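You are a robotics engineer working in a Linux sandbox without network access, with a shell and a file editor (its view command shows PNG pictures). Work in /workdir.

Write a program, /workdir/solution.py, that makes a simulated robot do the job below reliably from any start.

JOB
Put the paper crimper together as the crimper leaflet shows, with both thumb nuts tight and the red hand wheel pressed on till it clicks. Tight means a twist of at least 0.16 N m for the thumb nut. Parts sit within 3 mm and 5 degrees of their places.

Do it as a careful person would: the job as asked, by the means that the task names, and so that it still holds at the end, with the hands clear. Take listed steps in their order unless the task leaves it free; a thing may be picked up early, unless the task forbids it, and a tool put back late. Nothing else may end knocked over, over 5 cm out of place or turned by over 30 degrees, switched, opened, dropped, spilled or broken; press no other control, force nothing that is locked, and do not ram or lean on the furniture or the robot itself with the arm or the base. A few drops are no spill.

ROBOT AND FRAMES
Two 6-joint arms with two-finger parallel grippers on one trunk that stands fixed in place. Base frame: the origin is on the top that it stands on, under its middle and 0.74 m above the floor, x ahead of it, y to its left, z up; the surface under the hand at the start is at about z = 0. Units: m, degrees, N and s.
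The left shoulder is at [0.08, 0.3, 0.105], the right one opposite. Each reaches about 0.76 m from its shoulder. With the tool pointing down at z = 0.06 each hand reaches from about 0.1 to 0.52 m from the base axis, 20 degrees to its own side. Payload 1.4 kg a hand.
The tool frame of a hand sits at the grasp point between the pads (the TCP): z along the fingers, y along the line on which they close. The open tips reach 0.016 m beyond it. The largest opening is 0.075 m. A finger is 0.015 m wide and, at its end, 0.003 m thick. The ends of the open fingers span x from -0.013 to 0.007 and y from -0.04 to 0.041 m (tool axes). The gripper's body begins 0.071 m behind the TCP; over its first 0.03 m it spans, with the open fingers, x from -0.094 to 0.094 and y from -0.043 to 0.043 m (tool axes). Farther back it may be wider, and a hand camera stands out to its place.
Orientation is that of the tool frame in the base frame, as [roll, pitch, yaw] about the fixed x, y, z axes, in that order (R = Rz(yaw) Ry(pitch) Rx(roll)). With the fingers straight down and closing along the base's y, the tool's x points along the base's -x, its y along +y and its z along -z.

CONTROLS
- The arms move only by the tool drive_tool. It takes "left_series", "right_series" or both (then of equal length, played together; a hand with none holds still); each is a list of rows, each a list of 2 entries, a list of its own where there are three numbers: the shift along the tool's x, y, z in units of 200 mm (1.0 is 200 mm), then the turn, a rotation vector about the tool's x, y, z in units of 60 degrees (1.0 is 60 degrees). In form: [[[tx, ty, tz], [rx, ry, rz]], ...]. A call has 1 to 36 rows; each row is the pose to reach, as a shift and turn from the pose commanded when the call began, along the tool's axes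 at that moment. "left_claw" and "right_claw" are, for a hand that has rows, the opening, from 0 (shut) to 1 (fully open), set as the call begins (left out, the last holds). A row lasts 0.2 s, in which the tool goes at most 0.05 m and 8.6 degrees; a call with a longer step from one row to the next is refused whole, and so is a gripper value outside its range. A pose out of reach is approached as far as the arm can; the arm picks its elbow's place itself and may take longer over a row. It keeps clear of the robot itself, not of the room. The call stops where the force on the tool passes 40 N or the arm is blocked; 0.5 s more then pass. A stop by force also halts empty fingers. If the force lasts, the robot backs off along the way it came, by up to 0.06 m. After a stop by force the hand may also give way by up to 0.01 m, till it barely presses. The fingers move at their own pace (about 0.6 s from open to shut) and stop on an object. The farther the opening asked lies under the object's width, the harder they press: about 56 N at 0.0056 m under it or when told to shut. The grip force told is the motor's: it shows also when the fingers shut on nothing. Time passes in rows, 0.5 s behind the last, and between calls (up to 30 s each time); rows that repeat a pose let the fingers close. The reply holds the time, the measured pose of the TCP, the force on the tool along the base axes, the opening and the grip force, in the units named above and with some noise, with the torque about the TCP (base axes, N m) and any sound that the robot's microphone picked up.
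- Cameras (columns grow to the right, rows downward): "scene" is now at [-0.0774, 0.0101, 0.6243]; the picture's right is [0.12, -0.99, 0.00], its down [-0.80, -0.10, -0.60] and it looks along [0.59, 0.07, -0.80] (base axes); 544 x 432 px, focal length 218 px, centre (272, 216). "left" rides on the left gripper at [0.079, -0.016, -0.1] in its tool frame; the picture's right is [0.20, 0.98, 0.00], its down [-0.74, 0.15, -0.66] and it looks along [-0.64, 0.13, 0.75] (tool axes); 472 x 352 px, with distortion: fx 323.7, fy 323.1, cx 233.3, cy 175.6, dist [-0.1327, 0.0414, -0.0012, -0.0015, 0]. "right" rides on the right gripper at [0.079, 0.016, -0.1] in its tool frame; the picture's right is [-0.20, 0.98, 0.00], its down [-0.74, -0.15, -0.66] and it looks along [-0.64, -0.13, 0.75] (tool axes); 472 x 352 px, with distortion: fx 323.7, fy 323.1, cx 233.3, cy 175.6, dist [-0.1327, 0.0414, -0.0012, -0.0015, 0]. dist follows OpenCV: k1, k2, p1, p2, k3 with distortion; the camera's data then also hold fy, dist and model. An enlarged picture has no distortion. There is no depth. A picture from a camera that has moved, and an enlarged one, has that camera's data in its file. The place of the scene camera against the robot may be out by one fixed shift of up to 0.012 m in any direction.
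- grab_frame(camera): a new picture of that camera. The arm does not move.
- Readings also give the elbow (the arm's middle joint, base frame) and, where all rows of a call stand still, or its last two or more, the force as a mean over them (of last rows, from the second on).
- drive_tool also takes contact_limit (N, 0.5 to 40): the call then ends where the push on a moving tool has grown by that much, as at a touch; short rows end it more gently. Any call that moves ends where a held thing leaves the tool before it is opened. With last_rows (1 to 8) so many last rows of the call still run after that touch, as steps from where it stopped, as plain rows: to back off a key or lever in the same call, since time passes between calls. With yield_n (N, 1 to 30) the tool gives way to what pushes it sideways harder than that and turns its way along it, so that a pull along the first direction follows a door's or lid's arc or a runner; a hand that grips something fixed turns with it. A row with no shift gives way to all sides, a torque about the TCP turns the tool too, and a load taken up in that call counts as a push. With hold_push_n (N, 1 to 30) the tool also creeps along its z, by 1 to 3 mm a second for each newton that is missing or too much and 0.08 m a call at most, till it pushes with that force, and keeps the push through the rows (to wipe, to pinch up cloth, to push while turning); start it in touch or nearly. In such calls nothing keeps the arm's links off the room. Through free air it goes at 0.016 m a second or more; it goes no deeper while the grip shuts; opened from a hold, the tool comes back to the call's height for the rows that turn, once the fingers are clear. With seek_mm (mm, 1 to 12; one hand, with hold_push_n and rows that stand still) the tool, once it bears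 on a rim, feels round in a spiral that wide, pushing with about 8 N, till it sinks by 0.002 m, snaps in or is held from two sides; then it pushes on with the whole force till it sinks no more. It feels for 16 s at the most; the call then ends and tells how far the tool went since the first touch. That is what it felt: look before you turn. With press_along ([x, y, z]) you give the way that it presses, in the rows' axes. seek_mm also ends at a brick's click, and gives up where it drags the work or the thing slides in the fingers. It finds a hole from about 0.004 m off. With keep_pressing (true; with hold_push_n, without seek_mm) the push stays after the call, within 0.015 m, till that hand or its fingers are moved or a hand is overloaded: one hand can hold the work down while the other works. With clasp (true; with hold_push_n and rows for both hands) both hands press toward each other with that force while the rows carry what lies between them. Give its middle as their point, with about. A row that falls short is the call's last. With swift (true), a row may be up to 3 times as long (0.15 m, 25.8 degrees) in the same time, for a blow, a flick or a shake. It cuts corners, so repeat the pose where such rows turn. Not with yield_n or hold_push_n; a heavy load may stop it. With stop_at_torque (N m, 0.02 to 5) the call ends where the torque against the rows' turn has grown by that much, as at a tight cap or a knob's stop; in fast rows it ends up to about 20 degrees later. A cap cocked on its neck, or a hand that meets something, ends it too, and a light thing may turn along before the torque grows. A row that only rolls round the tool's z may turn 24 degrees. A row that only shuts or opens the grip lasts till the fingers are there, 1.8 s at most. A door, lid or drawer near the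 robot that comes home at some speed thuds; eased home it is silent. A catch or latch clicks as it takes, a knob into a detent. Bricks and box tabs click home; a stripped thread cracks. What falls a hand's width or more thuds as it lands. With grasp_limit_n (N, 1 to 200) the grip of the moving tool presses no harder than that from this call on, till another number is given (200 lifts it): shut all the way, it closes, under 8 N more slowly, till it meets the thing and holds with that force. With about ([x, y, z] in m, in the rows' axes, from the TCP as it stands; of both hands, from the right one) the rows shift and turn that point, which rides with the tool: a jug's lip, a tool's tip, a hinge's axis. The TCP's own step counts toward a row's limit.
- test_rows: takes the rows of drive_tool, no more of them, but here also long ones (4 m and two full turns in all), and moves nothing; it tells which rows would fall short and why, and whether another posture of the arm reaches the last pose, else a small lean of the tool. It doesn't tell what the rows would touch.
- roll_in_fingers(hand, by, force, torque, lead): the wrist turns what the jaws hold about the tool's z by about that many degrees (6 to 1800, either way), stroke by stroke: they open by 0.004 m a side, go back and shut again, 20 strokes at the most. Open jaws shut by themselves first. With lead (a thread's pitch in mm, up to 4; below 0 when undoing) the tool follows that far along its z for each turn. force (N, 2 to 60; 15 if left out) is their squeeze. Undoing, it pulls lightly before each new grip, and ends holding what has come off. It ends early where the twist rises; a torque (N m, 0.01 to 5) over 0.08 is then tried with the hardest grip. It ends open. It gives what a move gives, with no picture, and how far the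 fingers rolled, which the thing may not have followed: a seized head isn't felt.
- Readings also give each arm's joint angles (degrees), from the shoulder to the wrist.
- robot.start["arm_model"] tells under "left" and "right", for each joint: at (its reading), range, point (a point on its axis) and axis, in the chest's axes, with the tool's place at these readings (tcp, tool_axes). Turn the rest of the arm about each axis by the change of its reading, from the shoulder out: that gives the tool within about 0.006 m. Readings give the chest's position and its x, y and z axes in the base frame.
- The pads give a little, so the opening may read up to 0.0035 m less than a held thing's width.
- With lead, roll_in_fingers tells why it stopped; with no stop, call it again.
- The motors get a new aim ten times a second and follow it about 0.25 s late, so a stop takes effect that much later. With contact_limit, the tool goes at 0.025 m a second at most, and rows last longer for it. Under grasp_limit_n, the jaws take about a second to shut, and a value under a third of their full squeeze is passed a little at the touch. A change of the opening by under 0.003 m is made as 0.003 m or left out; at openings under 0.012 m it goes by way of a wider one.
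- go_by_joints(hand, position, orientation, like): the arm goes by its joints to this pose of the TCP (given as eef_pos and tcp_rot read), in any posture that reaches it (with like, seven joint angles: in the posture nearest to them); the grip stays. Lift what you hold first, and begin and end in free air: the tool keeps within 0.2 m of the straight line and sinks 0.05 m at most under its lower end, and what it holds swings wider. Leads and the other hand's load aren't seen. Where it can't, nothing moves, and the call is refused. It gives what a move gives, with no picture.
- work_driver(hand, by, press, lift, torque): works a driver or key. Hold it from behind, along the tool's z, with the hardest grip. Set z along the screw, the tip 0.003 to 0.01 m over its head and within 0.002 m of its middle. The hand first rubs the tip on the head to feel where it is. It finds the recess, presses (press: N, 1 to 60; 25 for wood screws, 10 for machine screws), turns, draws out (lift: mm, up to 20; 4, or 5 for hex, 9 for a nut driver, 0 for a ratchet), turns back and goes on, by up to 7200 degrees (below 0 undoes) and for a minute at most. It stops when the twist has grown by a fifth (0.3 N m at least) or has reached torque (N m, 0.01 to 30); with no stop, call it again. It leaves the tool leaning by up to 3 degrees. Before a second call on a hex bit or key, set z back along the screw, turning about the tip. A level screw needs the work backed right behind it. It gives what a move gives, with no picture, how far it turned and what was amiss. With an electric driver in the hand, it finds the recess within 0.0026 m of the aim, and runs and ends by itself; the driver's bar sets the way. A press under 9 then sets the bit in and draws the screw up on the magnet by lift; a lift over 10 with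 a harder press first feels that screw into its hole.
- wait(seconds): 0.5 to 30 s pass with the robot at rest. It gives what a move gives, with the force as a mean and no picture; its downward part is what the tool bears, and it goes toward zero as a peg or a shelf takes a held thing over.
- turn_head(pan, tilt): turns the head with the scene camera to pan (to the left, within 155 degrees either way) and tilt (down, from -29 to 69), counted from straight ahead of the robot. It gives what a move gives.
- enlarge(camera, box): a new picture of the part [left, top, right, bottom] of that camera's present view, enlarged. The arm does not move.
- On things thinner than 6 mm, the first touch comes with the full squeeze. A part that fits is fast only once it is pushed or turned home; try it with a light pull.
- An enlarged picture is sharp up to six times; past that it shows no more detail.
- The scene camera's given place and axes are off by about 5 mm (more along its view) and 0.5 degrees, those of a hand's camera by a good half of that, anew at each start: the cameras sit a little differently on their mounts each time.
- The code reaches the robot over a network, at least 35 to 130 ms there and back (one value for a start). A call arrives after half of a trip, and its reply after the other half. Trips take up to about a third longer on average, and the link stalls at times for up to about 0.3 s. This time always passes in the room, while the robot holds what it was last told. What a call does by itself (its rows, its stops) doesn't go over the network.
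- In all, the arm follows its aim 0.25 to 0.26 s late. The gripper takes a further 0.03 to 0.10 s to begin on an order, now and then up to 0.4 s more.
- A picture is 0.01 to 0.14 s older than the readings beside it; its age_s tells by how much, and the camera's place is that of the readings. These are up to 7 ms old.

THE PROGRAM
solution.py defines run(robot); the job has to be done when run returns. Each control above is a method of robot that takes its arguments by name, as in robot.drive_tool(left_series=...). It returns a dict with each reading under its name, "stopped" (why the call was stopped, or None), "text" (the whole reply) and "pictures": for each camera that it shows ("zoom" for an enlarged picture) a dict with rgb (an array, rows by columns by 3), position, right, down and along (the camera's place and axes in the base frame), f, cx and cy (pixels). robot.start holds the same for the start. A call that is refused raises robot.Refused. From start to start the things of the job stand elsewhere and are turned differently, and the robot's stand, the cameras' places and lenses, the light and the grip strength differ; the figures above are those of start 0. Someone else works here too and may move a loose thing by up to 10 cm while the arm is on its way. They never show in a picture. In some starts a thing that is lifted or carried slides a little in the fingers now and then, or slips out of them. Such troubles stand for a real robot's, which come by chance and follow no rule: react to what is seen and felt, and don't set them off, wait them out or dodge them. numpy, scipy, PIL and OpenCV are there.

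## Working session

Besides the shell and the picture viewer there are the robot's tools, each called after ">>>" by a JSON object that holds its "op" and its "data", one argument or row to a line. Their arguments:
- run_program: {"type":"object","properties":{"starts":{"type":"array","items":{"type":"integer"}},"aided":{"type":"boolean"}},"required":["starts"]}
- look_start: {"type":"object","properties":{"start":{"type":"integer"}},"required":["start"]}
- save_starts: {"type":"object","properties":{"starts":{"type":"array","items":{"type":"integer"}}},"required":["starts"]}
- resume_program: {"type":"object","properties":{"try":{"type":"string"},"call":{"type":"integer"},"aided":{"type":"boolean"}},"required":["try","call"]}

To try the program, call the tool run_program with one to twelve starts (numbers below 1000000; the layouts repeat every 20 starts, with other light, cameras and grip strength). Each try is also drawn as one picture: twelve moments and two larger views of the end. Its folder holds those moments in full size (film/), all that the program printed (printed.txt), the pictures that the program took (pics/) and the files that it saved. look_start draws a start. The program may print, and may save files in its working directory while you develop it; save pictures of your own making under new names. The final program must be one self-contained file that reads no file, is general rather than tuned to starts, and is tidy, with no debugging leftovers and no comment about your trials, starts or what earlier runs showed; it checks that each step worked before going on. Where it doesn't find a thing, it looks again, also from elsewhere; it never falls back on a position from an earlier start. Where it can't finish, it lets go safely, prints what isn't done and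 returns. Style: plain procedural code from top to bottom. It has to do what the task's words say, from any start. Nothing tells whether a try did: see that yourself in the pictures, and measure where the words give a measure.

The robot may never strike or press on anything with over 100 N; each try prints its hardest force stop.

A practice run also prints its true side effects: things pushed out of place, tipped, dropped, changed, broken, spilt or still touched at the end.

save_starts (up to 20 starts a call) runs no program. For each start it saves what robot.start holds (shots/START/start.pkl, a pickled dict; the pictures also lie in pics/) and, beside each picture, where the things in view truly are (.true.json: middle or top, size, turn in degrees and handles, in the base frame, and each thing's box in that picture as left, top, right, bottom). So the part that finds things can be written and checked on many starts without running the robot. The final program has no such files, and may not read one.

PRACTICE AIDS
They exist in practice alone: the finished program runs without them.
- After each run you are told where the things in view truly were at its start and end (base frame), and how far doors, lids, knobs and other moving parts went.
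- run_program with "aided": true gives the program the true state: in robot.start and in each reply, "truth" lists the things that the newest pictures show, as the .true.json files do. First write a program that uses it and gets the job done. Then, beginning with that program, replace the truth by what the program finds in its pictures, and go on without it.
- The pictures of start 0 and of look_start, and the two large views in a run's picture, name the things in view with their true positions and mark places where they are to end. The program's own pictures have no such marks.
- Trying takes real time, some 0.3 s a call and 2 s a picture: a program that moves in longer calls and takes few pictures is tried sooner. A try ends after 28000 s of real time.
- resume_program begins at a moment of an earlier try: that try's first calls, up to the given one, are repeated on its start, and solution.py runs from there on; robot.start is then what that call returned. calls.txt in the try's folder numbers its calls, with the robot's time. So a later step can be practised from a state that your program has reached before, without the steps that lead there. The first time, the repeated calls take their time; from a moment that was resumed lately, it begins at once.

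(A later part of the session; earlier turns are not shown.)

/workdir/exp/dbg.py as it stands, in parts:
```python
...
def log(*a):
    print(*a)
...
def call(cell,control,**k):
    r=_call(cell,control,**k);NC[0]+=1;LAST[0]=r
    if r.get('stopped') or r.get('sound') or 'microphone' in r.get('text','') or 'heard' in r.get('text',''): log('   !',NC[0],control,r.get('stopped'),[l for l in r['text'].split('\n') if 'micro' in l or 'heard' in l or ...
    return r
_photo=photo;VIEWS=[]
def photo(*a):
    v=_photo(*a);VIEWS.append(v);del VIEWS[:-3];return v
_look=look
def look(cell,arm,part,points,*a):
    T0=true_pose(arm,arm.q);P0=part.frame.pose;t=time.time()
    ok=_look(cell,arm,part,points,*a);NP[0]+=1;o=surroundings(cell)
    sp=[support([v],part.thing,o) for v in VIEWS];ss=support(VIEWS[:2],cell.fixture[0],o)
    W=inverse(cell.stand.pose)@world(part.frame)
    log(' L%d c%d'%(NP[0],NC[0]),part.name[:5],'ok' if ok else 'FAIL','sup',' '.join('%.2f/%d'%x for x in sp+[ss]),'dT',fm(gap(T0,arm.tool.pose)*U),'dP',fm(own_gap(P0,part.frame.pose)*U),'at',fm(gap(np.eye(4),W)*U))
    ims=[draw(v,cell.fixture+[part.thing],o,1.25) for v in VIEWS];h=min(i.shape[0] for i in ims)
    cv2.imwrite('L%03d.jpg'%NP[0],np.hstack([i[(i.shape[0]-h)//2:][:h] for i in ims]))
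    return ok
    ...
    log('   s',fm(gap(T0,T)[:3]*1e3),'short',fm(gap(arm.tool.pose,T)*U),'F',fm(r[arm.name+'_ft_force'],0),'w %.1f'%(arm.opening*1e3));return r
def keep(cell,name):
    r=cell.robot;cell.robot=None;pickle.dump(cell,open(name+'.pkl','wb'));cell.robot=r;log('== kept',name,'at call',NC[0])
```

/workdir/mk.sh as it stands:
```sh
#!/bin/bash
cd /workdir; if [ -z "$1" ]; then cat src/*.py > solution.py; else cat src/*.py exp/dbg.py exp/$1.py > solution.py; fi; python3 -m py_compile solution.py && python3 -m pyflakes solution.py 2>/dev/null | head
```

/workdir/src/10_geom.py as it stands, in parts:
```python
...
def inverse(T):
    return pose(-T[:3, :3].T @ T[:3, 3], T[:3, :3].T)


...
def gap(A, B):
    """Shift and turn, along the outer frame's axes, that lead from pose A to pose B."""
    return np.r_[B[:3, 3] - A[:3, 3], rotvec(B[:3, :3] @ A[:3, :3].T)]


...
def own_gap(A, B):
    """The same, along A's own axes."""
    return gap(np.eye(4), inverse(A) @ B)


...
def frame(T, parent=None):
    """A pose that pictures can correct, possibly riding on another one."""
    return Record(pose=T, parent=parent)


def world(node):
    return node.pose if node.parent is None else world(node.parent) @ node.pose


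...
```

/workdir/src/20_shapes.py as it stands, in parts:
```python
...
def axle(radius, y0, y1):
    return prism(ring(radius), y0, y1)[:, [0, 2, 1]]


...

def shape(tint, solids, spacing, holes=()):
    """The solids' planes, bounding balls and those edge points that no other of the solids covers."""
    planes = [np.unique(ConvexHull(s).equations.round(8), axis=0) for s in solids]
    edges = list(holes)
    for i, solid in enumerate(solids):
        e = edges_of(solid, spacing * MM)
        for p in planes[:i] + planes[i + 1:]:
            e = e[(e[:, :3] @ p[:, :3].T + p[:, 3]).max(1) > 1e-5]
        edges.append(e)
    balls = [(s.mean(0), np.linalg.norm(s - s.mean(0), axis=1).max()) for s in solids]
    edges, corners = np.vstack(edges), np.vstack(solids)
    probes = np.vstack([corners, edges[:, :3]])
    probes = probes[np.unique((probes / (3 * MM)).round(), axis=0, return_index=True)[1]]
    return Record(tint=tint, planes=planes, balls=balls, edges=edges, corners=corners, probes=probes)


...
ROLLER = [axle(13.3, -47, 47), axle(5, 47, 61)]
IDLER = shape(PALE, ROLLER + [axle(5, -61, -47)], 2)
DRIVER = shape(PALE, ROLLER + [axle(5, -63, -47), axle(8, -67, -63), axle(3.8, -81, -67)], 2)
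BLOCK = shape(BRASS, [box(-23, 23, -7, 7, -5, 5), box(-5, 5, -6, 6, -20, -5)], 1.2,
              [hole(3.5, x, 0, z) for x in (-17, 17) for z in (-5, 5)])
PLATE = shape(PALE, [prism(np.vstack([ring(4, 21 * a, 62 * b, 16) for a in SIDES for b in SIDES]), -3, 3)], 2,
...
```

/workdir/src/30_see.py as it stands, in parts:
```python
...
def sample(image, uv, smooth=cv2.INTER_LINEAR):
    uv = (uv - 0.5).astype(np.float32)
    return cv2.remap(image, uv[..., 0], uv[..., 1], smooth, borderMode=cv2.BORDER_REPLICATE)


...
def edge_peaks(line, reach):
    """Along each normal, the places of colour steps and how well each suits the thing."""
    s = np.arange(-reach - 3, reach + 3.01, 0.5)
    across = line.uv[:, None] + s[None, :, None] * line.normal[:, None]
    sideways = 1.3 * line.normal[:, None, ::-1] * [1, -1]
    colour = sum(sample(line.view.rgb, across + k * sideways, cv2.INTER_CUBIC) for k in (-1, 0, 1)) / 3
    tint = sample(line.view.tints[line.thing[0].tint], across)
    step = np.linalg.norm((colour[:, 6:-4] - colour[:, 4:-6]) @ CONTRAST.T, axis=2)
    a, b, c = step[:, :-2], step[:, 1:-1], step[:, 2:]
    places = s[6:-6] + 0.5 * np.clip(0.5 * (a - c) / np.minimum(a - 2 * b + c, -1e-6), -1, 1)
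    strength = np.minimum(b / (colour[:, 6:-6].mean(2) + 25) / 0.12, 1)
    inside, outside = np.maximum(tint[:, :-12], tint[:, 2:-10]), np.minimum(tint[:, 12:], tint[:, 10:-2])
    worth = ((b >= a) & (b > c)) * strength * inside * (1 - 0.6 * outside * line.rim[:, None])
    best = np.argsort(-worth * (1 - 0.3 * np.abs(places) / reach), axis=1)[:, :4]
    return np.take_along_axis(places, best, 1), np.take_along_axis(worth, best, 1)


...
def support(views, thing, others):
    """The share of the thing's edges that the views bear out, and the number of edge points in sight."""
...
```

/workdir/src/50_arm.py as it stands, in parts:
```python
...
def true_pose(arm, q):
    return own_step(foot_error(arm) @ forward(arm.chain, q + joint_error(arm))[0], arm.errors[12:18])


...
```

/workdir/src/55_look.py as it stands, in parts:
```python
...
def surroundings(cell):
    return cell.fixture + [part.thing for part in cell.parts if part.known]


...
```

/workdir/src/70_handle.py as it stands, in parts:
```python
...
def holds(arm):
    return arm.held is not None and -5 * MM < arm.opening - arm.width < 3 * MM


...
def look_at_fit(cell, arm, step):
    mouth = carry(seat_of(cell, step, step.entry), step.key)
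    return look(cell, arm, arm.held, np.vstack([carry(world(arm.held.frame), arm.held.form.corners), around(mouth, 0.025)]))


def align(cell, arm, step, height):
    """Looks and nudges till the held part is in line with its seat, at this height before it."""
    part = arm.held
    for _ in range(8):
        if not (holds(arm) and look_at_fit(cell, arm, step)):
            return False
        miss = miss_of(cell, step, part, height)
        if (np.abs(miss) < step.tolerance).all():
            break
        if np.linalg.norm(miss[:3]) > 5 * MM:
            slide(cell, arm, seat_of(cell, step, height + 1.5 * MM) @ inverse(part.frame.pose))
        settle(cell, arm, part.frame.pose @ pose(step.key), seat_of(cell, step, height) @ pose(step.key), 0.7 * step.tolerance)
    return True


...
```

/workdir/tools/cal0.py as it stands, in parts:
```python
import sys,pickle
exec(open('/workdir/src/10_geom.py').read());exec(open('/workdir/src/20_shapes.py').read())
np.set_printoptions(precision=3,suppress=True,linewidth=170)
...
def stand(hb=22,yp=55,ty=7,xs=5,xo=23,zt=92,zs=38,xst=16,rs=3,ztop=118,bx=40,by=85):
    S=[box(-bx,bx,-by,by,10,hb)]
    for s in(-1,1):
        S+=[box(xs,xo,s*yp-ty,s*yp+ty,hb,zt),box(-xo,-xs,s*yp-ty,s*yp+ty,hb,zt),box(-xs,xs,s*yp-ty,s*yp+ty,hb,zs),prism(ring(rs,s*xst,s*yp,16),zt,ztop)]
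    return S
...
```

>>> {"op": "run_program", "data": {
  "starts": [18]
}}

```text
start 18: the program ran to its end; ended at 123 s after 67 calls; force stops 0; side effects: pc driver is still touched; picture: runs/011_start18/film.png
truly, at the start (base frame, m): driving roller middle [0.265, 0.24, 0.024], turned 12.0 degrees; idler roller middle [0.327, 0.246, 0.024], turned -4.0 degrees; pressure block middle [0.269, -0.096, 0.024], turned -90.0 degrees; pressure block middle [0.269, -0.162, 0.024], turned -90.0 degrees; bridge plate middle [0.363, -0.136, 0.023], turned -90.0 degrees; thumb nut middle [0.442, -0.015, 0.017], turned 46.0 degrees; thumb nut middle [0.382, -0.013, 0.017], turned -51.0 degrees; hand wheel middle [0.404, 0.236, 0.03], turned -180.0 degrees; crimper stand middle [0.305, 0.05, 0.064], turned -90.0 degrees; crimper project board middle [0.337, 0.05, 0.014], turned -90.0 degrees; crimper leaflet middle [0.577, 0.05, 0.133], turned -90.0 degrees; red twine spool middle [0.677, -0.48, 0.04], turned 90.0 degrees; green twine spool middle [0.637, -0.56, 0.04], turned 90.0 degrees; purple scrapbook album middle [0.617, 0.625, 0.048], turned -95.0 degrees; grey scrapbook album middle [0.617, 0.625, 0.016], turned -87.0 degrees
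truly, at the end (base frame, m): driving roller middle [0.305, 0.04, 0.046], turned -168.0 degrees; idler roller middle [0.327, 0.246, 0.024], turned 0.0 degrees; pressure block middle [0.269, -0.096, 0.024], turned -90.0 degrees; pressure block middle [0.269, -0.162, 0.024], turned -90.0 degrees; bridge plate middle [0.363, -0.136, 0.023], turned -90.0 degrees; thumb nut middle [0.442, -0.015, 0.017], turned 46.0 degrees; thumb nut middle [0.382, -0.013, 0.017], turned -51.0 degrees; hand wheel middle [0.404, 0.236, 0.03], turned -180.0 degrees; crimper stand middle [0.305, 0.05, 0.064], turned -90.0 degrees; crimper project board middle [0.337, 0.05, 0.014], turned -90.0 degrees; crimper leaflet middle [0.577, 0.05, 0.133], turned -90.0 degrees; green twine spool middle [0.637, -0.56, 0.04], turned 90.0 degrees; red twine spool middle [0.677, -0.48, 0.04], turned 90.0 degrees
True
True
True
True
True
== kept s0 at call 31
driving roller left 2.2057288018923566
 L1 c35 drivi ok sup 0.85/163 0.87/163 0.85/233 0.95/910 dT [-0.1 -0.9 0.2 0.0 -0.1 -0.1] dP [-2.0 0.8 0.6 0.9 0.0 1.0] at [-41.2 200.9 24.1 1.3 0.0 0.6]
   s [-2.5 0.5 -26.8] short [0.4 0.4 2.4 0.1 -0.7 0.2] F [3 -0 -0] w 42.9
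 L2 c39 drivi ok sup 0.83/202 0.84/202 0.87/156 0.77/794 dT [-0.4 0.2 -0.6 0.1 0.0 -0.1] dP [0.1 0.1 2.9 2.1 0.1 0.5] at [-41.1 201.0 27.1 3.5 0.1 1.2]
   s [0.9 -0.1 -8.0] short [-0.0 0.5 0.4 0.2 0.1 0.0] F [-2 1 -1] w 42.9
 L3 c43 drivi ok sup 0.85/196 0.84/196 0.86/148 0.76/662 dT [0.1 -1.1 -0.5 0.1 0.2 0.1] dP [-0.4 0.4 0.5 0.1 -0.2 0.0] at [-41.5 201.4 27.6 3.5 -0.1 1.2]
   n [1.3 -0.5 -2.1 -0.3 0.2 0.2] got [1.2 0.2 -2.3 -0.4 0.7 0.2] dq [0.1 -0.5 -0.1 0.3 0.8 0.0]
   s [0.0 0.0 40.0] short [1.4 -0.3 2.0 -0.1 -0.3 0.1] F [-0 -1 -3] w 26.4
 L4 c50 drivi ok sup 0.81/184 0.76/170 0.96/189 0.93/192 dT [-2.2 -2.0 -2.6 0.5 0.0 -0.1] dP [-0.2 -1.8 -3.6 -2.6 -0.0 -0.7] at [-1.7 0.3 110.2 -1.2 0.7 -0.7]
   n [1.7 -0.4 -1.2 1.3 -0.7 0.7] got [1.9 -1.0 -0.4 1.1 -1.4 0.9] dq [1.0 -0.1 0.1 -0.8 2.3 1.4]
   n [-0.2 0.5 -0.8 0.2 0.7 -0.2] got [-0.6 0.8 -0.1 0.3 0.2 -0.2] dq [0.0 0.1 -0.2 0.4 0.0 -0.4]
 L5 c55 drivi ok sup 0.78/180 0.70/178 0.93/181 0.94/200 dT [0.1 -0.1 0.3 0.2 -0.2 -0.2] dP [0.3 0.1 -0.6 -0.5 -0.0 -0.1] at [0.0 0.3 109.4 -0.2 -0.7 -0.3]
   n [-0.0 -0.0 -6.5 0.0 0.0 0.0] got [-0.2 0.3 -5.0 0.6 0.7 -0.0] dq [-0.1 0.9 0.0 0.1 -0.0 -0.0]
   s [0.1 -0.5 -10.0] short [0.0 -0.5 -0.6 -0.2 0.1 0.2] F [2 -1 0] w 26.4
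   s [0.0 -0.5 -10.0] short [-0.6 0.2 -1.5 0.0 0.2 0.1] F [0 -0 -2] w 26.4
   s [-0.6 0.2 -10.0] short [-0.3 -0.1 -1.0 0.2 0.3 -0.2] F [-2 1 -3] w 26.4
   s [-0.3 -0.1 -10.0] short [-0.5 -0.0 -2.0 0.3 0.4 -0.2] F [-1 -1 -2] w 26.4
   s [-0.5 -0.0 -10.0] short [-0.5 -0.2 -2.3 0.2 0.4 -0.1] F [-1 0 -2] w 26.4
   s [-0.5 -0.2 -10.0] short [-0.4 0.4 -2.1 0.3 0.4 -0.0] F [-2 -0 -2] w 26.4
   s [-0.4 0.4 -10.0] short [-0.6 0.4 -2.8 0.2 0.3 0.0] F [-1 0 -1] w 26.4
   s [-0.6 0.4 -4.2] short [-0.6 0.4 -4.0 0.2 0.3 0.0] F [-2 0 -0] w 26.4
 L6 c67 drivi FAIL sup 0.58/95 0.59/95 0.60/100 0.83/554 dT [0.0 0.0 0.0 0.0 0.0 0.0] dP [0.0 0.0 0.0 0.0 0.0 0.0] at [0.7 -0.5 46.5 -0.2 -0.3 -0.0]
insert False
```

```bash
cd /workdir && cat > tools/st.py <<'E'
import sys,cv2,numpy as np
d=sys.argv[1];ims=[cv2.imread(f'{d}/L{int(k):03d}.jpg') for k in sys.argv[2:]]
w=max(i.shape[1] for i in ims);cv2.imwrite('/workdir/view/a.png',np.vstack([np.pad(i,((0,0),(0,w-i.shape[1]),(0,0))) for i in ims]))
E
python3 tools/st.py runs/011_start18 2 5 6
```

```text
(no output)
```

View /workdir/view/a.png

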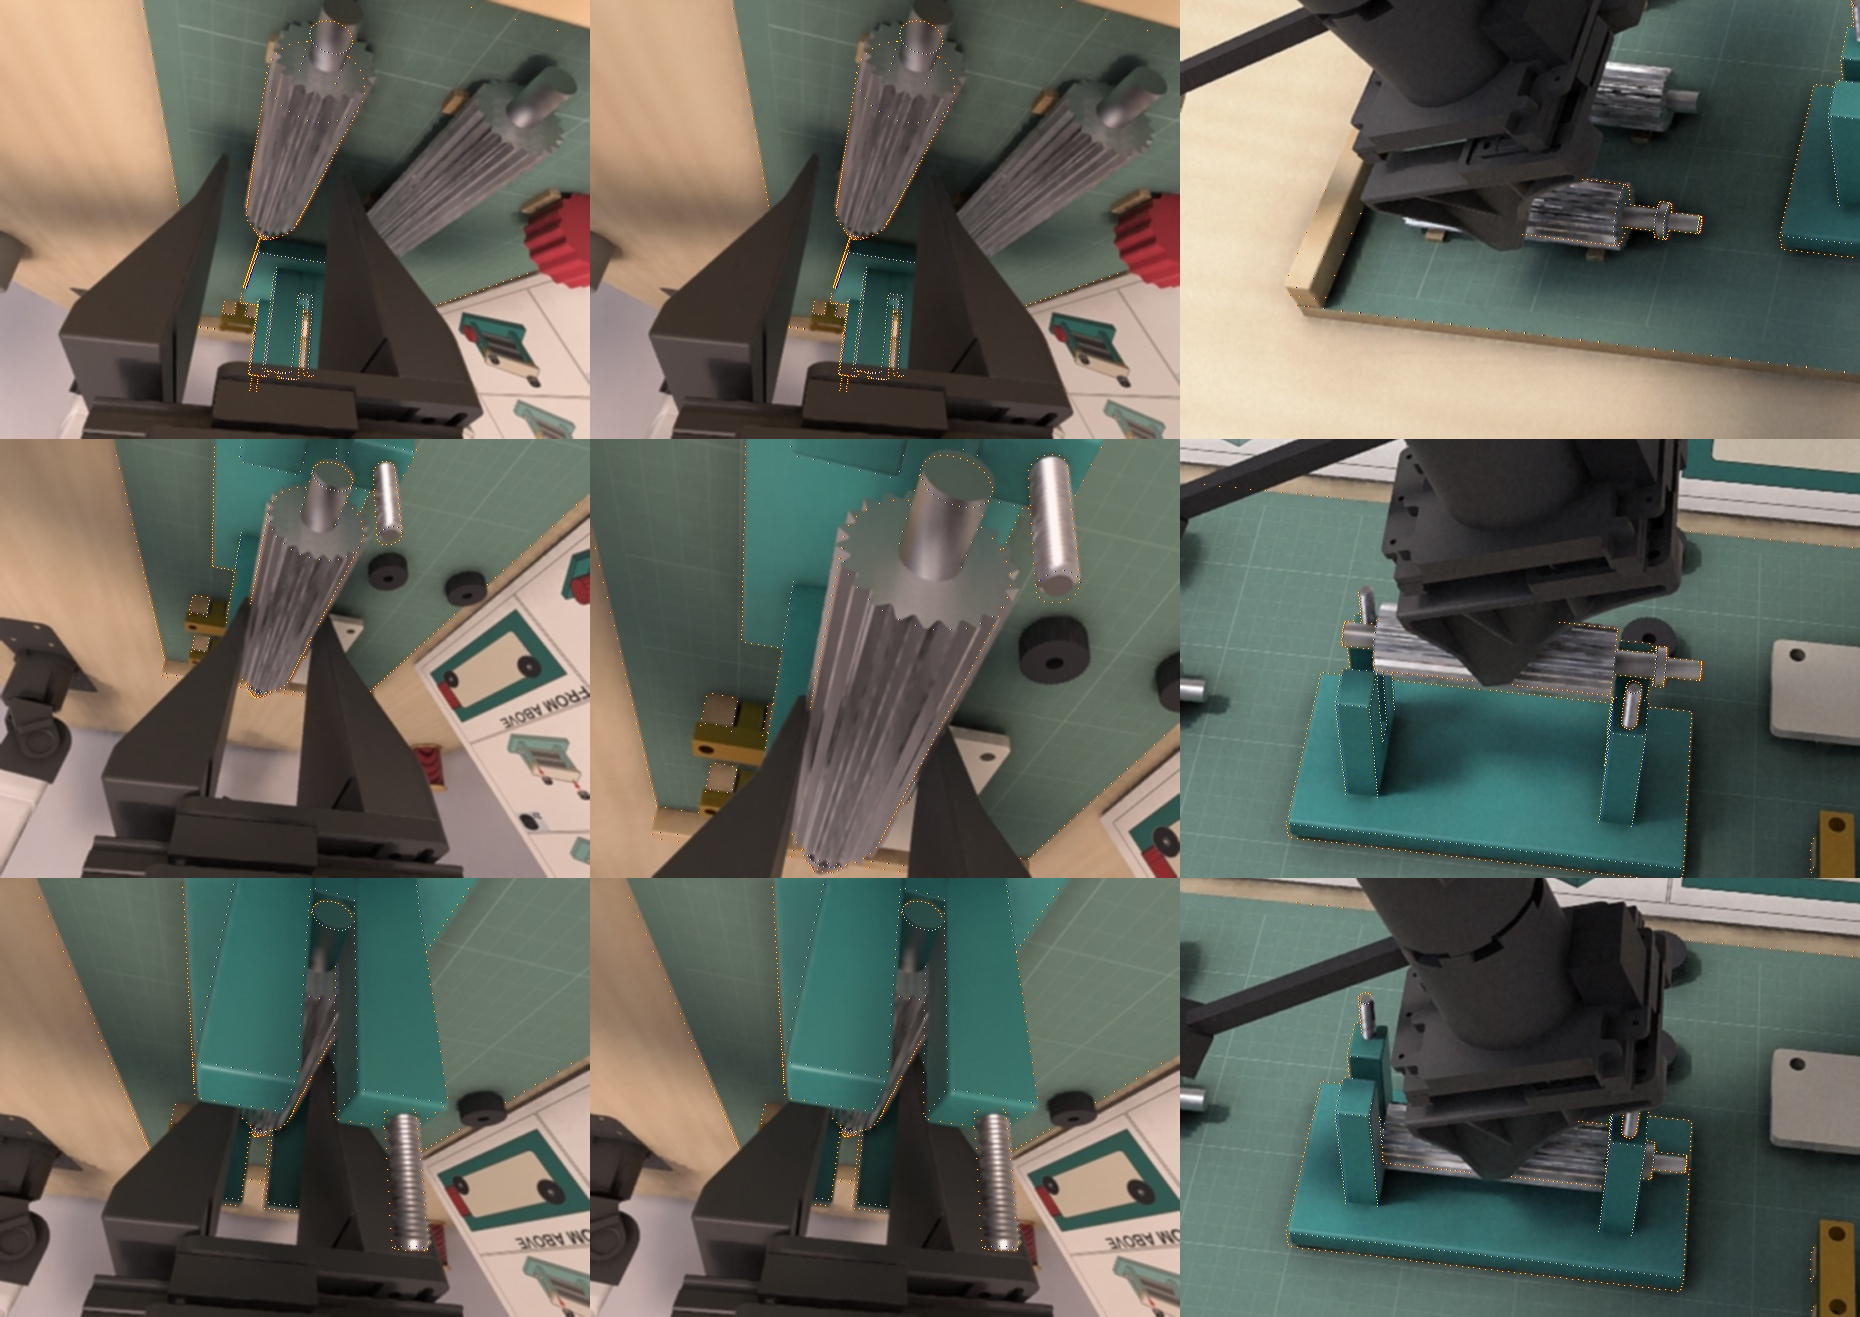

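```bash
cd /workdir && df -h . | tail -1 && python3 - <<'E'
s=open('src/20_shapes.py').read()
s=s.replace('''def shape(tint, solids, spacing, holes=()):
    """The solids' planes, bounding balls and those edge points that no other of the solids covers."""''','''def shape(tint, solids, spacing, holes=(), sheen=0.0):
    """The solids' planes, bounding balls and free edge points; sheen is how readily it mirrors other colours."""''')
s=s.replace("return Record(tint=tint, planes","return Record(tint=tint, sheen=sheen, planes")
s=s.replace("[axle(5, -61, -47)], 2)","[axle(5, -61, -47)], 2, sheen=0.4)").replace("axle(3.8, -81, -67)], 2)","axle(3.8, -81, -67)], 2, sheen=0.4)")
s=s.replace("for x in (-17, 17) for z in (-5, 5)])","for x in (-17, 17) for z in (-5, 5)], sheen=0.2)")
open('src/20_shapes.py','w').write(s)
s=open('src/30_see.py').read()
s=s.replace("    tint = sample(line.view.tints[line.thing[0].tint], across)\n","    tint = np.maximum(sample(line.view.tints[line.thing[0].tint], across), line.thing[0].sheen)\n")
open('src/30_see.py','w').write(s)
s=open('exp/dbg.py').read()
s=s.replace("_look=look\n",'''import io
FORMS={id(v):k for k,v in list(globals().items()) if isinstance(v,Record)}
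FORMS.update({id(f):'%s[%d]'%(n,i) for n in('FINGERS','KNUCKLES') for i,f in enumerate(globals()[n])})
def dumps(cell,x):
    class P(pickle.Pickler):
        def persistent_id(s,o): return 'None' if o is cell.robot or (isinstance(o,Record) and hasattr(o,'chroma')) else FORMS.get(id(o))
    f=io.BytesIO();P(f).dump(x);return f.getvalue()
def loads(b):
    class P(pickle.Unpickler):
        def persistent_load(s,n): return eval(n)
    return P(io.BytesIO(b)).load()
_look=look
''')
s=s.replace("    ok=_look(cell,arm,part,points,*a);NP[0]+=1;","    st=dumps(cell,(cell,arm,part,points,a));del PICS[:]\n    ok=_look(cell,arm,part,points,*a);NP[0]+=1;pickle.dump((st,PICS),open('L%03d.pkl'%NP[0],'wb'));")
s=s.replace("LAST[0]=r\n","LAST[0]=r\n    if control=='enlarge':\n        p=dict(r['pictures']['zoom']);p['rgb']=cv2.imencode('.jpg',p['rgb'],[1,96,cv2.IMWRITE_JPEG_SAMPLING_FACTOR,cv2.IMWRITE_JPEG_SAMPLING_FACTOR_444])[1];PICS.append(p);del PICS[:-6]\n")
s=s.replace("LOG=[];","PICS=[];")
s=s[:s.index('def keep')]+'''def keep(cell,name,*extra):
    open(name+'.pkl','wb').write(dumps(cell,(cell,NC[0],NP[0],extra)));log('== kept',name,'at call',NC[0])
def restore(robot,path):
    cell,NC[0],NP[0],extra=loads(open(path,'rb').read());cell.robot=robot;return cell,extra
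'''
open('exp/dbg.py','w').write(s)
s=open('src/70_handle.py').read()
s=s.replace("""        if not (holds(arm) and look_at_fit(cell, arm, step)):
            return False
        left =""","""        if not holds(arm):
            return False
        look_at_fit(cell, arm, step)
        left =""")
open('src/70_handle.py','w').write(s)
E
cat >> tools/dev.py <<'E'
import io
def loads(b):
    class P(pickle.Unpickler):
        def persistent_load(s,n): return eval(n)
    return P(io.BytesIO(b)).load()
def fm(v,n=1): return '['+' '.join(f'%.{n}f'%x for x in v)+']'
VIEWS=[];_photo=photo
def photo(*a):
    v=_photo(*a);VIEWS.append(v);del VIEWS[:-3];return v
class Replay:
    def __init__(s,pics): s.pics=list(pics)
    def enlarge(s,**k):
        p=dict(s.pics.pop(0));p['rgb']=cv2.imdecode(p['rgb'],1);return {'pictures':{'zoom':p}}
def relook(d,k):
    st,pics=pickle.load(open(f'/workdir/runs/{d}/L{k:03d}.pkl','rb'));cell,arm,part,points,a=loads(st);cell.robot=Replay(pics)
    T0=true_pose(arm,arm.q);P0=part.frame.pose;ok=look(cell,arm,part,points,*a);o=surroundings(cell)
    sp=[support([v],part.thing,o) for v in VIEWS]+[support(VIEWS[:2],cell.fixture[0],o)];W=inverse(cell.stand.pose)@world(part.frame)
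    print(d[-7:],k,part.name[:5],'ok' if ok else 'FAIL',' '.join('%.2f/%d'%x for x in sp),'dT',fm(gap(T0,arm.tool.pose)*U),'dP',fm(own_gap(P0,part.frame.pose)*U),'at',fm(gap(np.eye(4),W)*U))
    return cell,arm,part
E
./mk.sh e8
```

```text
/dev/vda        252G  2.6G   79G   4% /
```

>>> {"op": "run_program", "data": {
  "starts": [18,16]
}}

```text
start 18: the program ran to its end; ended at 399 s after 308 calls; force stops 0; side effects: pc bridge is still touched; picture: runs/012_start18/film.png
truly, at the start (base frame, m): driving roller middle [0.265, 0.24, 0.024], turned 12.0 degrees; idler roller middle [0.327, 0.246, 0.024], turned -4.0 degrees; pressure block middle [0.269, -0.096, 0.024], turned -90.0 degrees; pressure block middle [0.269, -0.162, 0.024], turned -90.0 degrees; bridge plate middle [0.363, -0.136, 0.023], turned -90.0 degrees; thumb nut middle [0.442, -0.015, 0.017], turned 46.0 degrees; thumb nut middle [0.382, -0.013, 0.017], turned -51.0 degrees; hand wheel middle [0.404, 0.236, 0.03], turned -180.0 degrees; crimper stand middle [0.305, 0.05, 0.064], turned -90.0 degrees; crimper project board middle [0.337, 0.05, 0.014], turned -90.0 degrees; crimper leaflet middle [0.577, 0.05, 0.133], turned -90.0 degrees; red twine spool middle [0.677, -0.48, 0.04], turned 90.0 degrees; green twine spool middle [0.637, -0.56, 0.04], turned 90.0 degrees; purple scrapbook album middle [0.617, 0.625, 0.048], turned -95.0 degrees; grey scrapbook album middle [0.617, 0.625, 0.016], turned -87.0 degrees
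truly, at the end (base frame, m): driving roller middle [0.305, 0.039, 0.046], turned 0.0 degrees; idler roller middle [0.305, 0.05, 0.073], turned 0.0 degrees; pressure block middle [0.305, 0.104, 0.091], turned -90.0 degrees; pressure block middle [0.305, -0.005, 0.091], turned -90.0 degrees; bridge plate middle [0.306, 0.049, 0.125], turned -90.0 degrees; thumb nut middle [0.442, -0.015, 0.017], turned 46.0 degrees; thumb nut middle [0.382, -0.013, 0.017], turned -51.0 degrees; hand wheel middle [0.404, 0.236, 0.03], turned -180.0 degrees; crimper stand middle [0.305, 0.05, 0.064], turned -90.0 degrees; crimper project board middle [0.337, 0.05, 0.014], turned -90.0 degrees; crimper leaflet middle [0.577, 0.05, 0.133], turned -90.0 degrees; purple scrapbook album middle [0.617, 0.625, 0.048], turned -95.0 degrees; grey scrapbook album middle [0.617, 0.625, 0.016], turned -87.0 degrees
.0 -55.1 125.5 0.3 -0.1 -1.5]
   n [-0.0 -0.0 -6.5 0.0 0.0 0.0] got [0.3 0.1 -7.0 -1.0 0.7 0.2] dq [0.0 1.2 -0.1 0.1 0.0 -0.3]
   s [-0.5 -0.4 -9.9] short [-0.5 -0.7 3.9 0.4 -0.4 0.0] F [2 3 0] w 13.1
   s [-0.5 -0.7 -9.1] short [0.0 -0.3 -2.7 -0.2 0.0 -0.0] F [1 3 2] w 13.1
   s [0.0 -0.3 -2.7] short [0.3 -0.6 -2.6 -0.2 0.0 -0.1] F [1 -1 2] w 13.1
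 L38 c275 press ok sup 0.93/130 0.95/140 0.59/124 0.86/102 dT [0.4 -0.5 0.5 0.0 -0.0 -0.0] dP [-0.7 0.1 0.5 -0.3 0.3 -0.0] at [-0.6 -54.8 99.2 -0.1 0.2 0.0]
insert True
   s [0.0 0.0 34.7] short [-0.3 -1.1 -1.5 -0.2 0.2 -0.0] F [-2 -2 -2] w 30.0
 L39 c280 press ok sup 1.00/204 0.98/210 0.87/132 0.65/115 dT [0.2 -0.1 0.5 0.1 -0.0 -0.0] dP [0.1 -0.1 -0.1 -2.2 -0.1 -0.3] at [-0.6 -54.9 99.1 -2.3 0.1 -0.2]
== kept s4 at call 280
bridge plate right 3.066559300641809
 L40 c284 bridg ok sup 1.00/155 1.00/155 0.99/285 0.89/642 dT [-0.0 3.0 -0.5 0.0 0.1 -0.0] dP [-3.6 0.9 5.3 0.7 0.1 0.5] at [58.0 -186.3 22.9 -0.3 -0.2 -0.2]
   s [-3.5 -3.1 -21.9] short [-1.1 1.0 0.6 0.4 -0.0 0.0] F [-1 -0 0] w 66.1
 L41 c288 bridg ok sup 1.00/179 1.00/179 1.00/237 0.96/568 dT [0.2 0.4 0.4 -0.0 -0.1 -0.2] dP [0.1 0.1 -0.2 0.3 0.1 0.1] at [58.1 -186.2 22.7 -0.1 -0.2 -0.0]
   s [-1.2 0.7 -14.0] short [0.2 -0.3 -0.1 0.0 -0.1 -0.4] F [1 -0 1] w 66.1
 L42 c292 bridg ok sup 0.99/215 0.99/215 0.99/196 0.91/460 dT [0.2 0.2 -0.2 0.0 -0.0 -0.0] dP [-0.1 0.1 0.2 0.1 0.1 0.0] at [58.1 -186.2 22.8 0.0 -0.1 0.0]
   s [0.0 0.0 40.0] short [1.3 0.4 4.5 0.5 -1.0 0.0] F [5 2 0] w 49.2
 L43 c298 bridg ok sup 0.96/183 0.97/185 0.92/220 0.00/0 dT [-1.4 2.5 -0.2 -0.4 -0.2 0.1] dP [-0.0 0.0 -0.1 0.0 -0.1 -0.4] at [-0.3 0.7 129.7 -1.1 0.2 0.1]
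   s [-0.2 -0.5 -3.5] short [0.3 -0.2 2.4 0.4 -0.2 -0.1] F [1 2 -1] w 49.2
   n [0.4 -0.2 1.0 0.4 -0.2 -0.1] got [0.0 0.0 -0.1 -0.0 0.0 -0.0] dq [0.0 0.0 -0.0 0.0 0.1 0.0]
   n [0.4 -0.2 1.0 0.4 -0.3 -0.1] got [0.5 -0.5 -0.3 -0.1 -0.1 -0.1] dq [0.0 0.0 0.0 -0.0 0.3 0.0]
   n [-0.1 0.3 1.3 0.6 -0.1 -0.1] got [-0.0 -0.0 2.2 0.3 -0.2 -0.0] dq [0.0 -0.3 0.1 -0.1 -0.0 0.0]
   n [-0.0 0.3 -1.0 0.3 0.1 -0.1] got [-0.0 -0.0 0.0 0.0 0.0 -0.0] dq [0.0 -0.0 0.0 -0.0 0.0 0.0]
   n [-0.0 0.4 -1.0 0.3 0.1 -0.0] got [0.0 0.0 0.0 0.0 0.0 -0.0] dq [0.0 0.0 -0.0 -0.0 0.0 0.0]
   n [-0.0 0.3 -1.0 0.3 0.1 -0.0] got [-0.0 -0.1 0.1 -0.0 0.0 -0.0] dq [-0.1 -0.0 -0.0 0.0 -0.0 -0.1]
 L44 c308 bridg FAIL sup 0.97/183 0.98/185 0.92/218 0.03/59 dT [0.0 0.0 0.0 0.0 0.0 0.0] dP [0.0 0.0 0.0 0.0 0.0 0.0] at [-0.0 -0.4 125.3 -0.3 -0.1 0.0]
insert False

start 16: the program ran to its end; ended at 328 s after 259 calls; force stops 0; side effects: pc idler is still touched; picture: runs/012_start16/film.png
truly, at the start (base frame, m): driving roller middle [0.265, 0.19, 0.024], turned 11.0 degrees; idler roller middle [0.327, 0.196, 0.024], turned -5.0 degrees; pressure block middle [0.224, -0.02, 0.023], turned -38.0 degrees; pressure block middle [0.31, -0.221, 0.022], turned 46.0 degrees; bridge plate middle [0.363, -0.186, 0.023], turned -90.0 degrees; thumb nut middle [0.453, -0.162, 0.017], turned 83.0 degrees; thumb nut middle [0.439, -0.041, 0.017], turned 131.0 degrees; hand wheel middle [0.404, 0.186, 0.03], turned -180.0 degrees; crimper stand middle [0.305, 0.0, 0.064], turned -90.0 degrees; crimper project board middle [0.337, 0.0, 0.014], turned -90.0 degrees; crimper leaflet middle [0.59, -0.031, 0.133], turned -86.0 degrees; purple scrapbook album middle [0.617, 0.575, 0.048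], turned -95.0 degrees; grey scrapbook album middle [0.617, 0.575, 0.016], turned -87.0 degrees; red twine spool middle [0.677, -0.53, 0.04], turned 90.0 degrees; green twine spool middle [0.637, -0.61, 0.04], turned 90.0 degrees
truly, at the end (base frame, m): driving roller middle [0.306, -0.011, 0.046], turned -179.0 degrees; idler roller middle [0.305, -0.001, 0.075], turned 1.0 degrees; pressure block middle [0.224, -0.02, 0.023], turned -38.0 degrees; pressure block middle [0.31, -0.221, 0.022], turned 46.0 degrees; bridge plate middle [0.364, -0.186, 0.023], turned -90.0 degrees; thumb nut middle [0.454, -0.162, 0.017], turned 83.0 degrees; hand wheel middle [0.404, 0.186, 0.03], turned -180.0 degrees; crimper stand middle [0.305, 0.0, 0.064], turned -89.0 degrees; crimper project board middle [0.337, 0.0, 0.014], turned -90.0 degrees; crimper leaflet middle [0.59, -0.031, 0.133], turned -86.0 degrees; green twine spool middle [0.637, -0.61, 0.04], turned 90.0 degrees; red twine spool middle [0.677, -0.53, 0.04], turned 90.0 degrees
0.0 0.0 0.0]
   n [0.8 0.0 -1.4 -0.1 3.2 0.2] got [0.1 -0.0 -0.0 -0.1 -0.1 0.0] dq [-0.0 -0.1 0.1 -0.1 -0.1 -0.0]
 L30 c232 idler ok sup 0.88/108 0.89/106 0.85/82 0.68/418 dT [-0.4 -0.3 0.1 0.0 0.1 -0.1] dP [-0.0 0.1 -0.0 0.1 -0.0 0.1] at [-1.3 -0.2 78.1 0.1 -3.2 -0.2]
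   n [1.2 0.2 -1.5 -0.1 3.2 0.2] got [0.1 -0.1 -0.1 0.1 -0.0 -0.0] dq [0.1 0.0 -0.0 0.0 0.2 0.1]
   n [1.1 0.3 -1.4 -0.1 3.3 0.2] got [0.2 0.3 0.2 0.1 -0.2 0.0] dq [0.1 -0.1 0.0 -0.0 0.2 0.1]
   n [0.9 -0.0 -1.6 -0.3 3.5 0.2] got [0.0 -0.1 -0.3 -0.0 -0.0 0.0] dq [0.0 0.0 0.0 -0.1 0.0 0.0]
   n [0.9 0.1 -1.3 -0.2 3.5 0.1] got [0.1 0.1 0.1 0.1 -0.1 0.0] dq [0.0 0.0 -0.1 0.1 0.1 -0.1]
   n [0.8 -0.0 -1.4 -0.3 3.6 0.1] got [0.1 -0.1 -0.0 -0.1 -0.1 0.0] dq [-0.0 -0.1 0.1 -0.1 -0.1 0.0]
   n [0.7 0.0 -1.3 -0.3 3.6 0.1] got [0.0 0.1 0.1 0.0 0.0 -0.0] dq [-0.0 -0.0 -0.0 0.0 -0.0 -0.1]
 L31 c241 idler ok sup 0.87/110 0.90/108 0.83/81 0.69/422 dT [-0.4 -0.1 -0.1 -0.0 0.2 -0.1] dP [-0.1 0.4 0.3 0.3 -0.0 0.2] at [-1.3 0.3 78.3 0.6 -3.4 -0.0]
   n [1.3 -0.3 -1.6 -0.6 3.5 0.1] got [0.0 -0.0 -0.7 0.1 0.0 0.0] dq [0.0 0.1 0.0 -0.1 0.1 0.1]
   n [1.3 -0.3 -1.0 -0.6 3.5 0.0] got [0.2 0.0 0.1 0.0 -0.1 0.0] dq [0.1 -0.1 0.1 -0.1 0.1 0.1]
   n [1.1 -0.3 -1.1 -0.6 3.6 0.0] got [0.3 0.1 0.1 0.0 -0.1 0.0] dq [0.0 -0.0 0.0 -0.1 0.1 0.0]
   n [0.8 -0.4 -1.1 -0.6 3.7 0.0] got [0.0 0.0 -0.1 0.0 0.0 -0.0] dq [-0.0 0.0 -0.0 0.0 -0.1 -0.2]
   n [0.8 -0.4 -1.0 -0.7 3.7 0.0] got [0.1 0.0 -0.1 0.0 -0.0 -0.1] dq [-0.0 0.0 -0.0 0.0 -0.0 -0.1]
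   n [0.7 -0.4 -0.9 -0.7 3.7 0.1] got [-0.0 -0.0 0.0 -0.0 -0.0 0.1] dq [0.0 -0.0 0.0 -0.0 0.1 0.2]
 L32 c250 idler ok sup 0.89/109 0.89/110 0.82/76 0.67/422 dT [-0.7 -0.1 0.4 0.0 0.1 -0.0] dP [-0.1 0.1 0.2 -0.1 -0.0 0.0] at [-1.5 0.4 78.2 0.5 -3.7 -0.1]
   n [1.4 -0.4 -1.5 -0.5 3.7 0.1] got [-0.0 -0.0 -0.2 0.1 0.0 -0.0] dq [0.0 0.1 -0.1 0.1 0.1 0.0]
   n [1.4 -0.3 -1.3 -0.6 3.7 0.1] got [0.1 0.0 0.1 0.0 -0.1 0.0] dq [0.0 -0.1 0.1 -0.1 0.1 0.0]
   n [1.3 -0.3 -1.4 -0.6 3.8 0.0] got [0.2 0.1 -2.2 0.5 -0.1 0.0] dq [0.2 0.4 -0.1 0.0 0.4 0.1]
   n [1.1 -0.4 0.8 -1.1 3.9 -0.0] got [-0.4 -0.6 0.1 -0.8 1.0 -0.1] dq [-0.8 0.0 -0.1 0.1 -1.8 -0.5]
   n [1.4 0.2 0.8 -0.3 2.9 0.1] got [-0.1 0.0 0.1 -0.0 -0.0 0.1] dq [0.0 -0.0 0.0 -0.0 0.1 0.2]
   n [1.5 0.1 0.7 -0.2 2.9 0.1] got [0.1 -0.1 -0.0 -0.1 -0.0 0.0] dq [0.0 -0.0 0.1 -0.1 0.1 0.0]
 L33 c259 idler FAIL sup 0.89/104 0.88/104 0.80/83 0.55/431 dT [0.0 0.0 0.0 0.0 0.0 0.0] dP [0.0 0.0 0.0 0.0 0.0 0.0] at [-1.4 -0.2 75.9 0.2 -2.9 -0.0]
insert False
```

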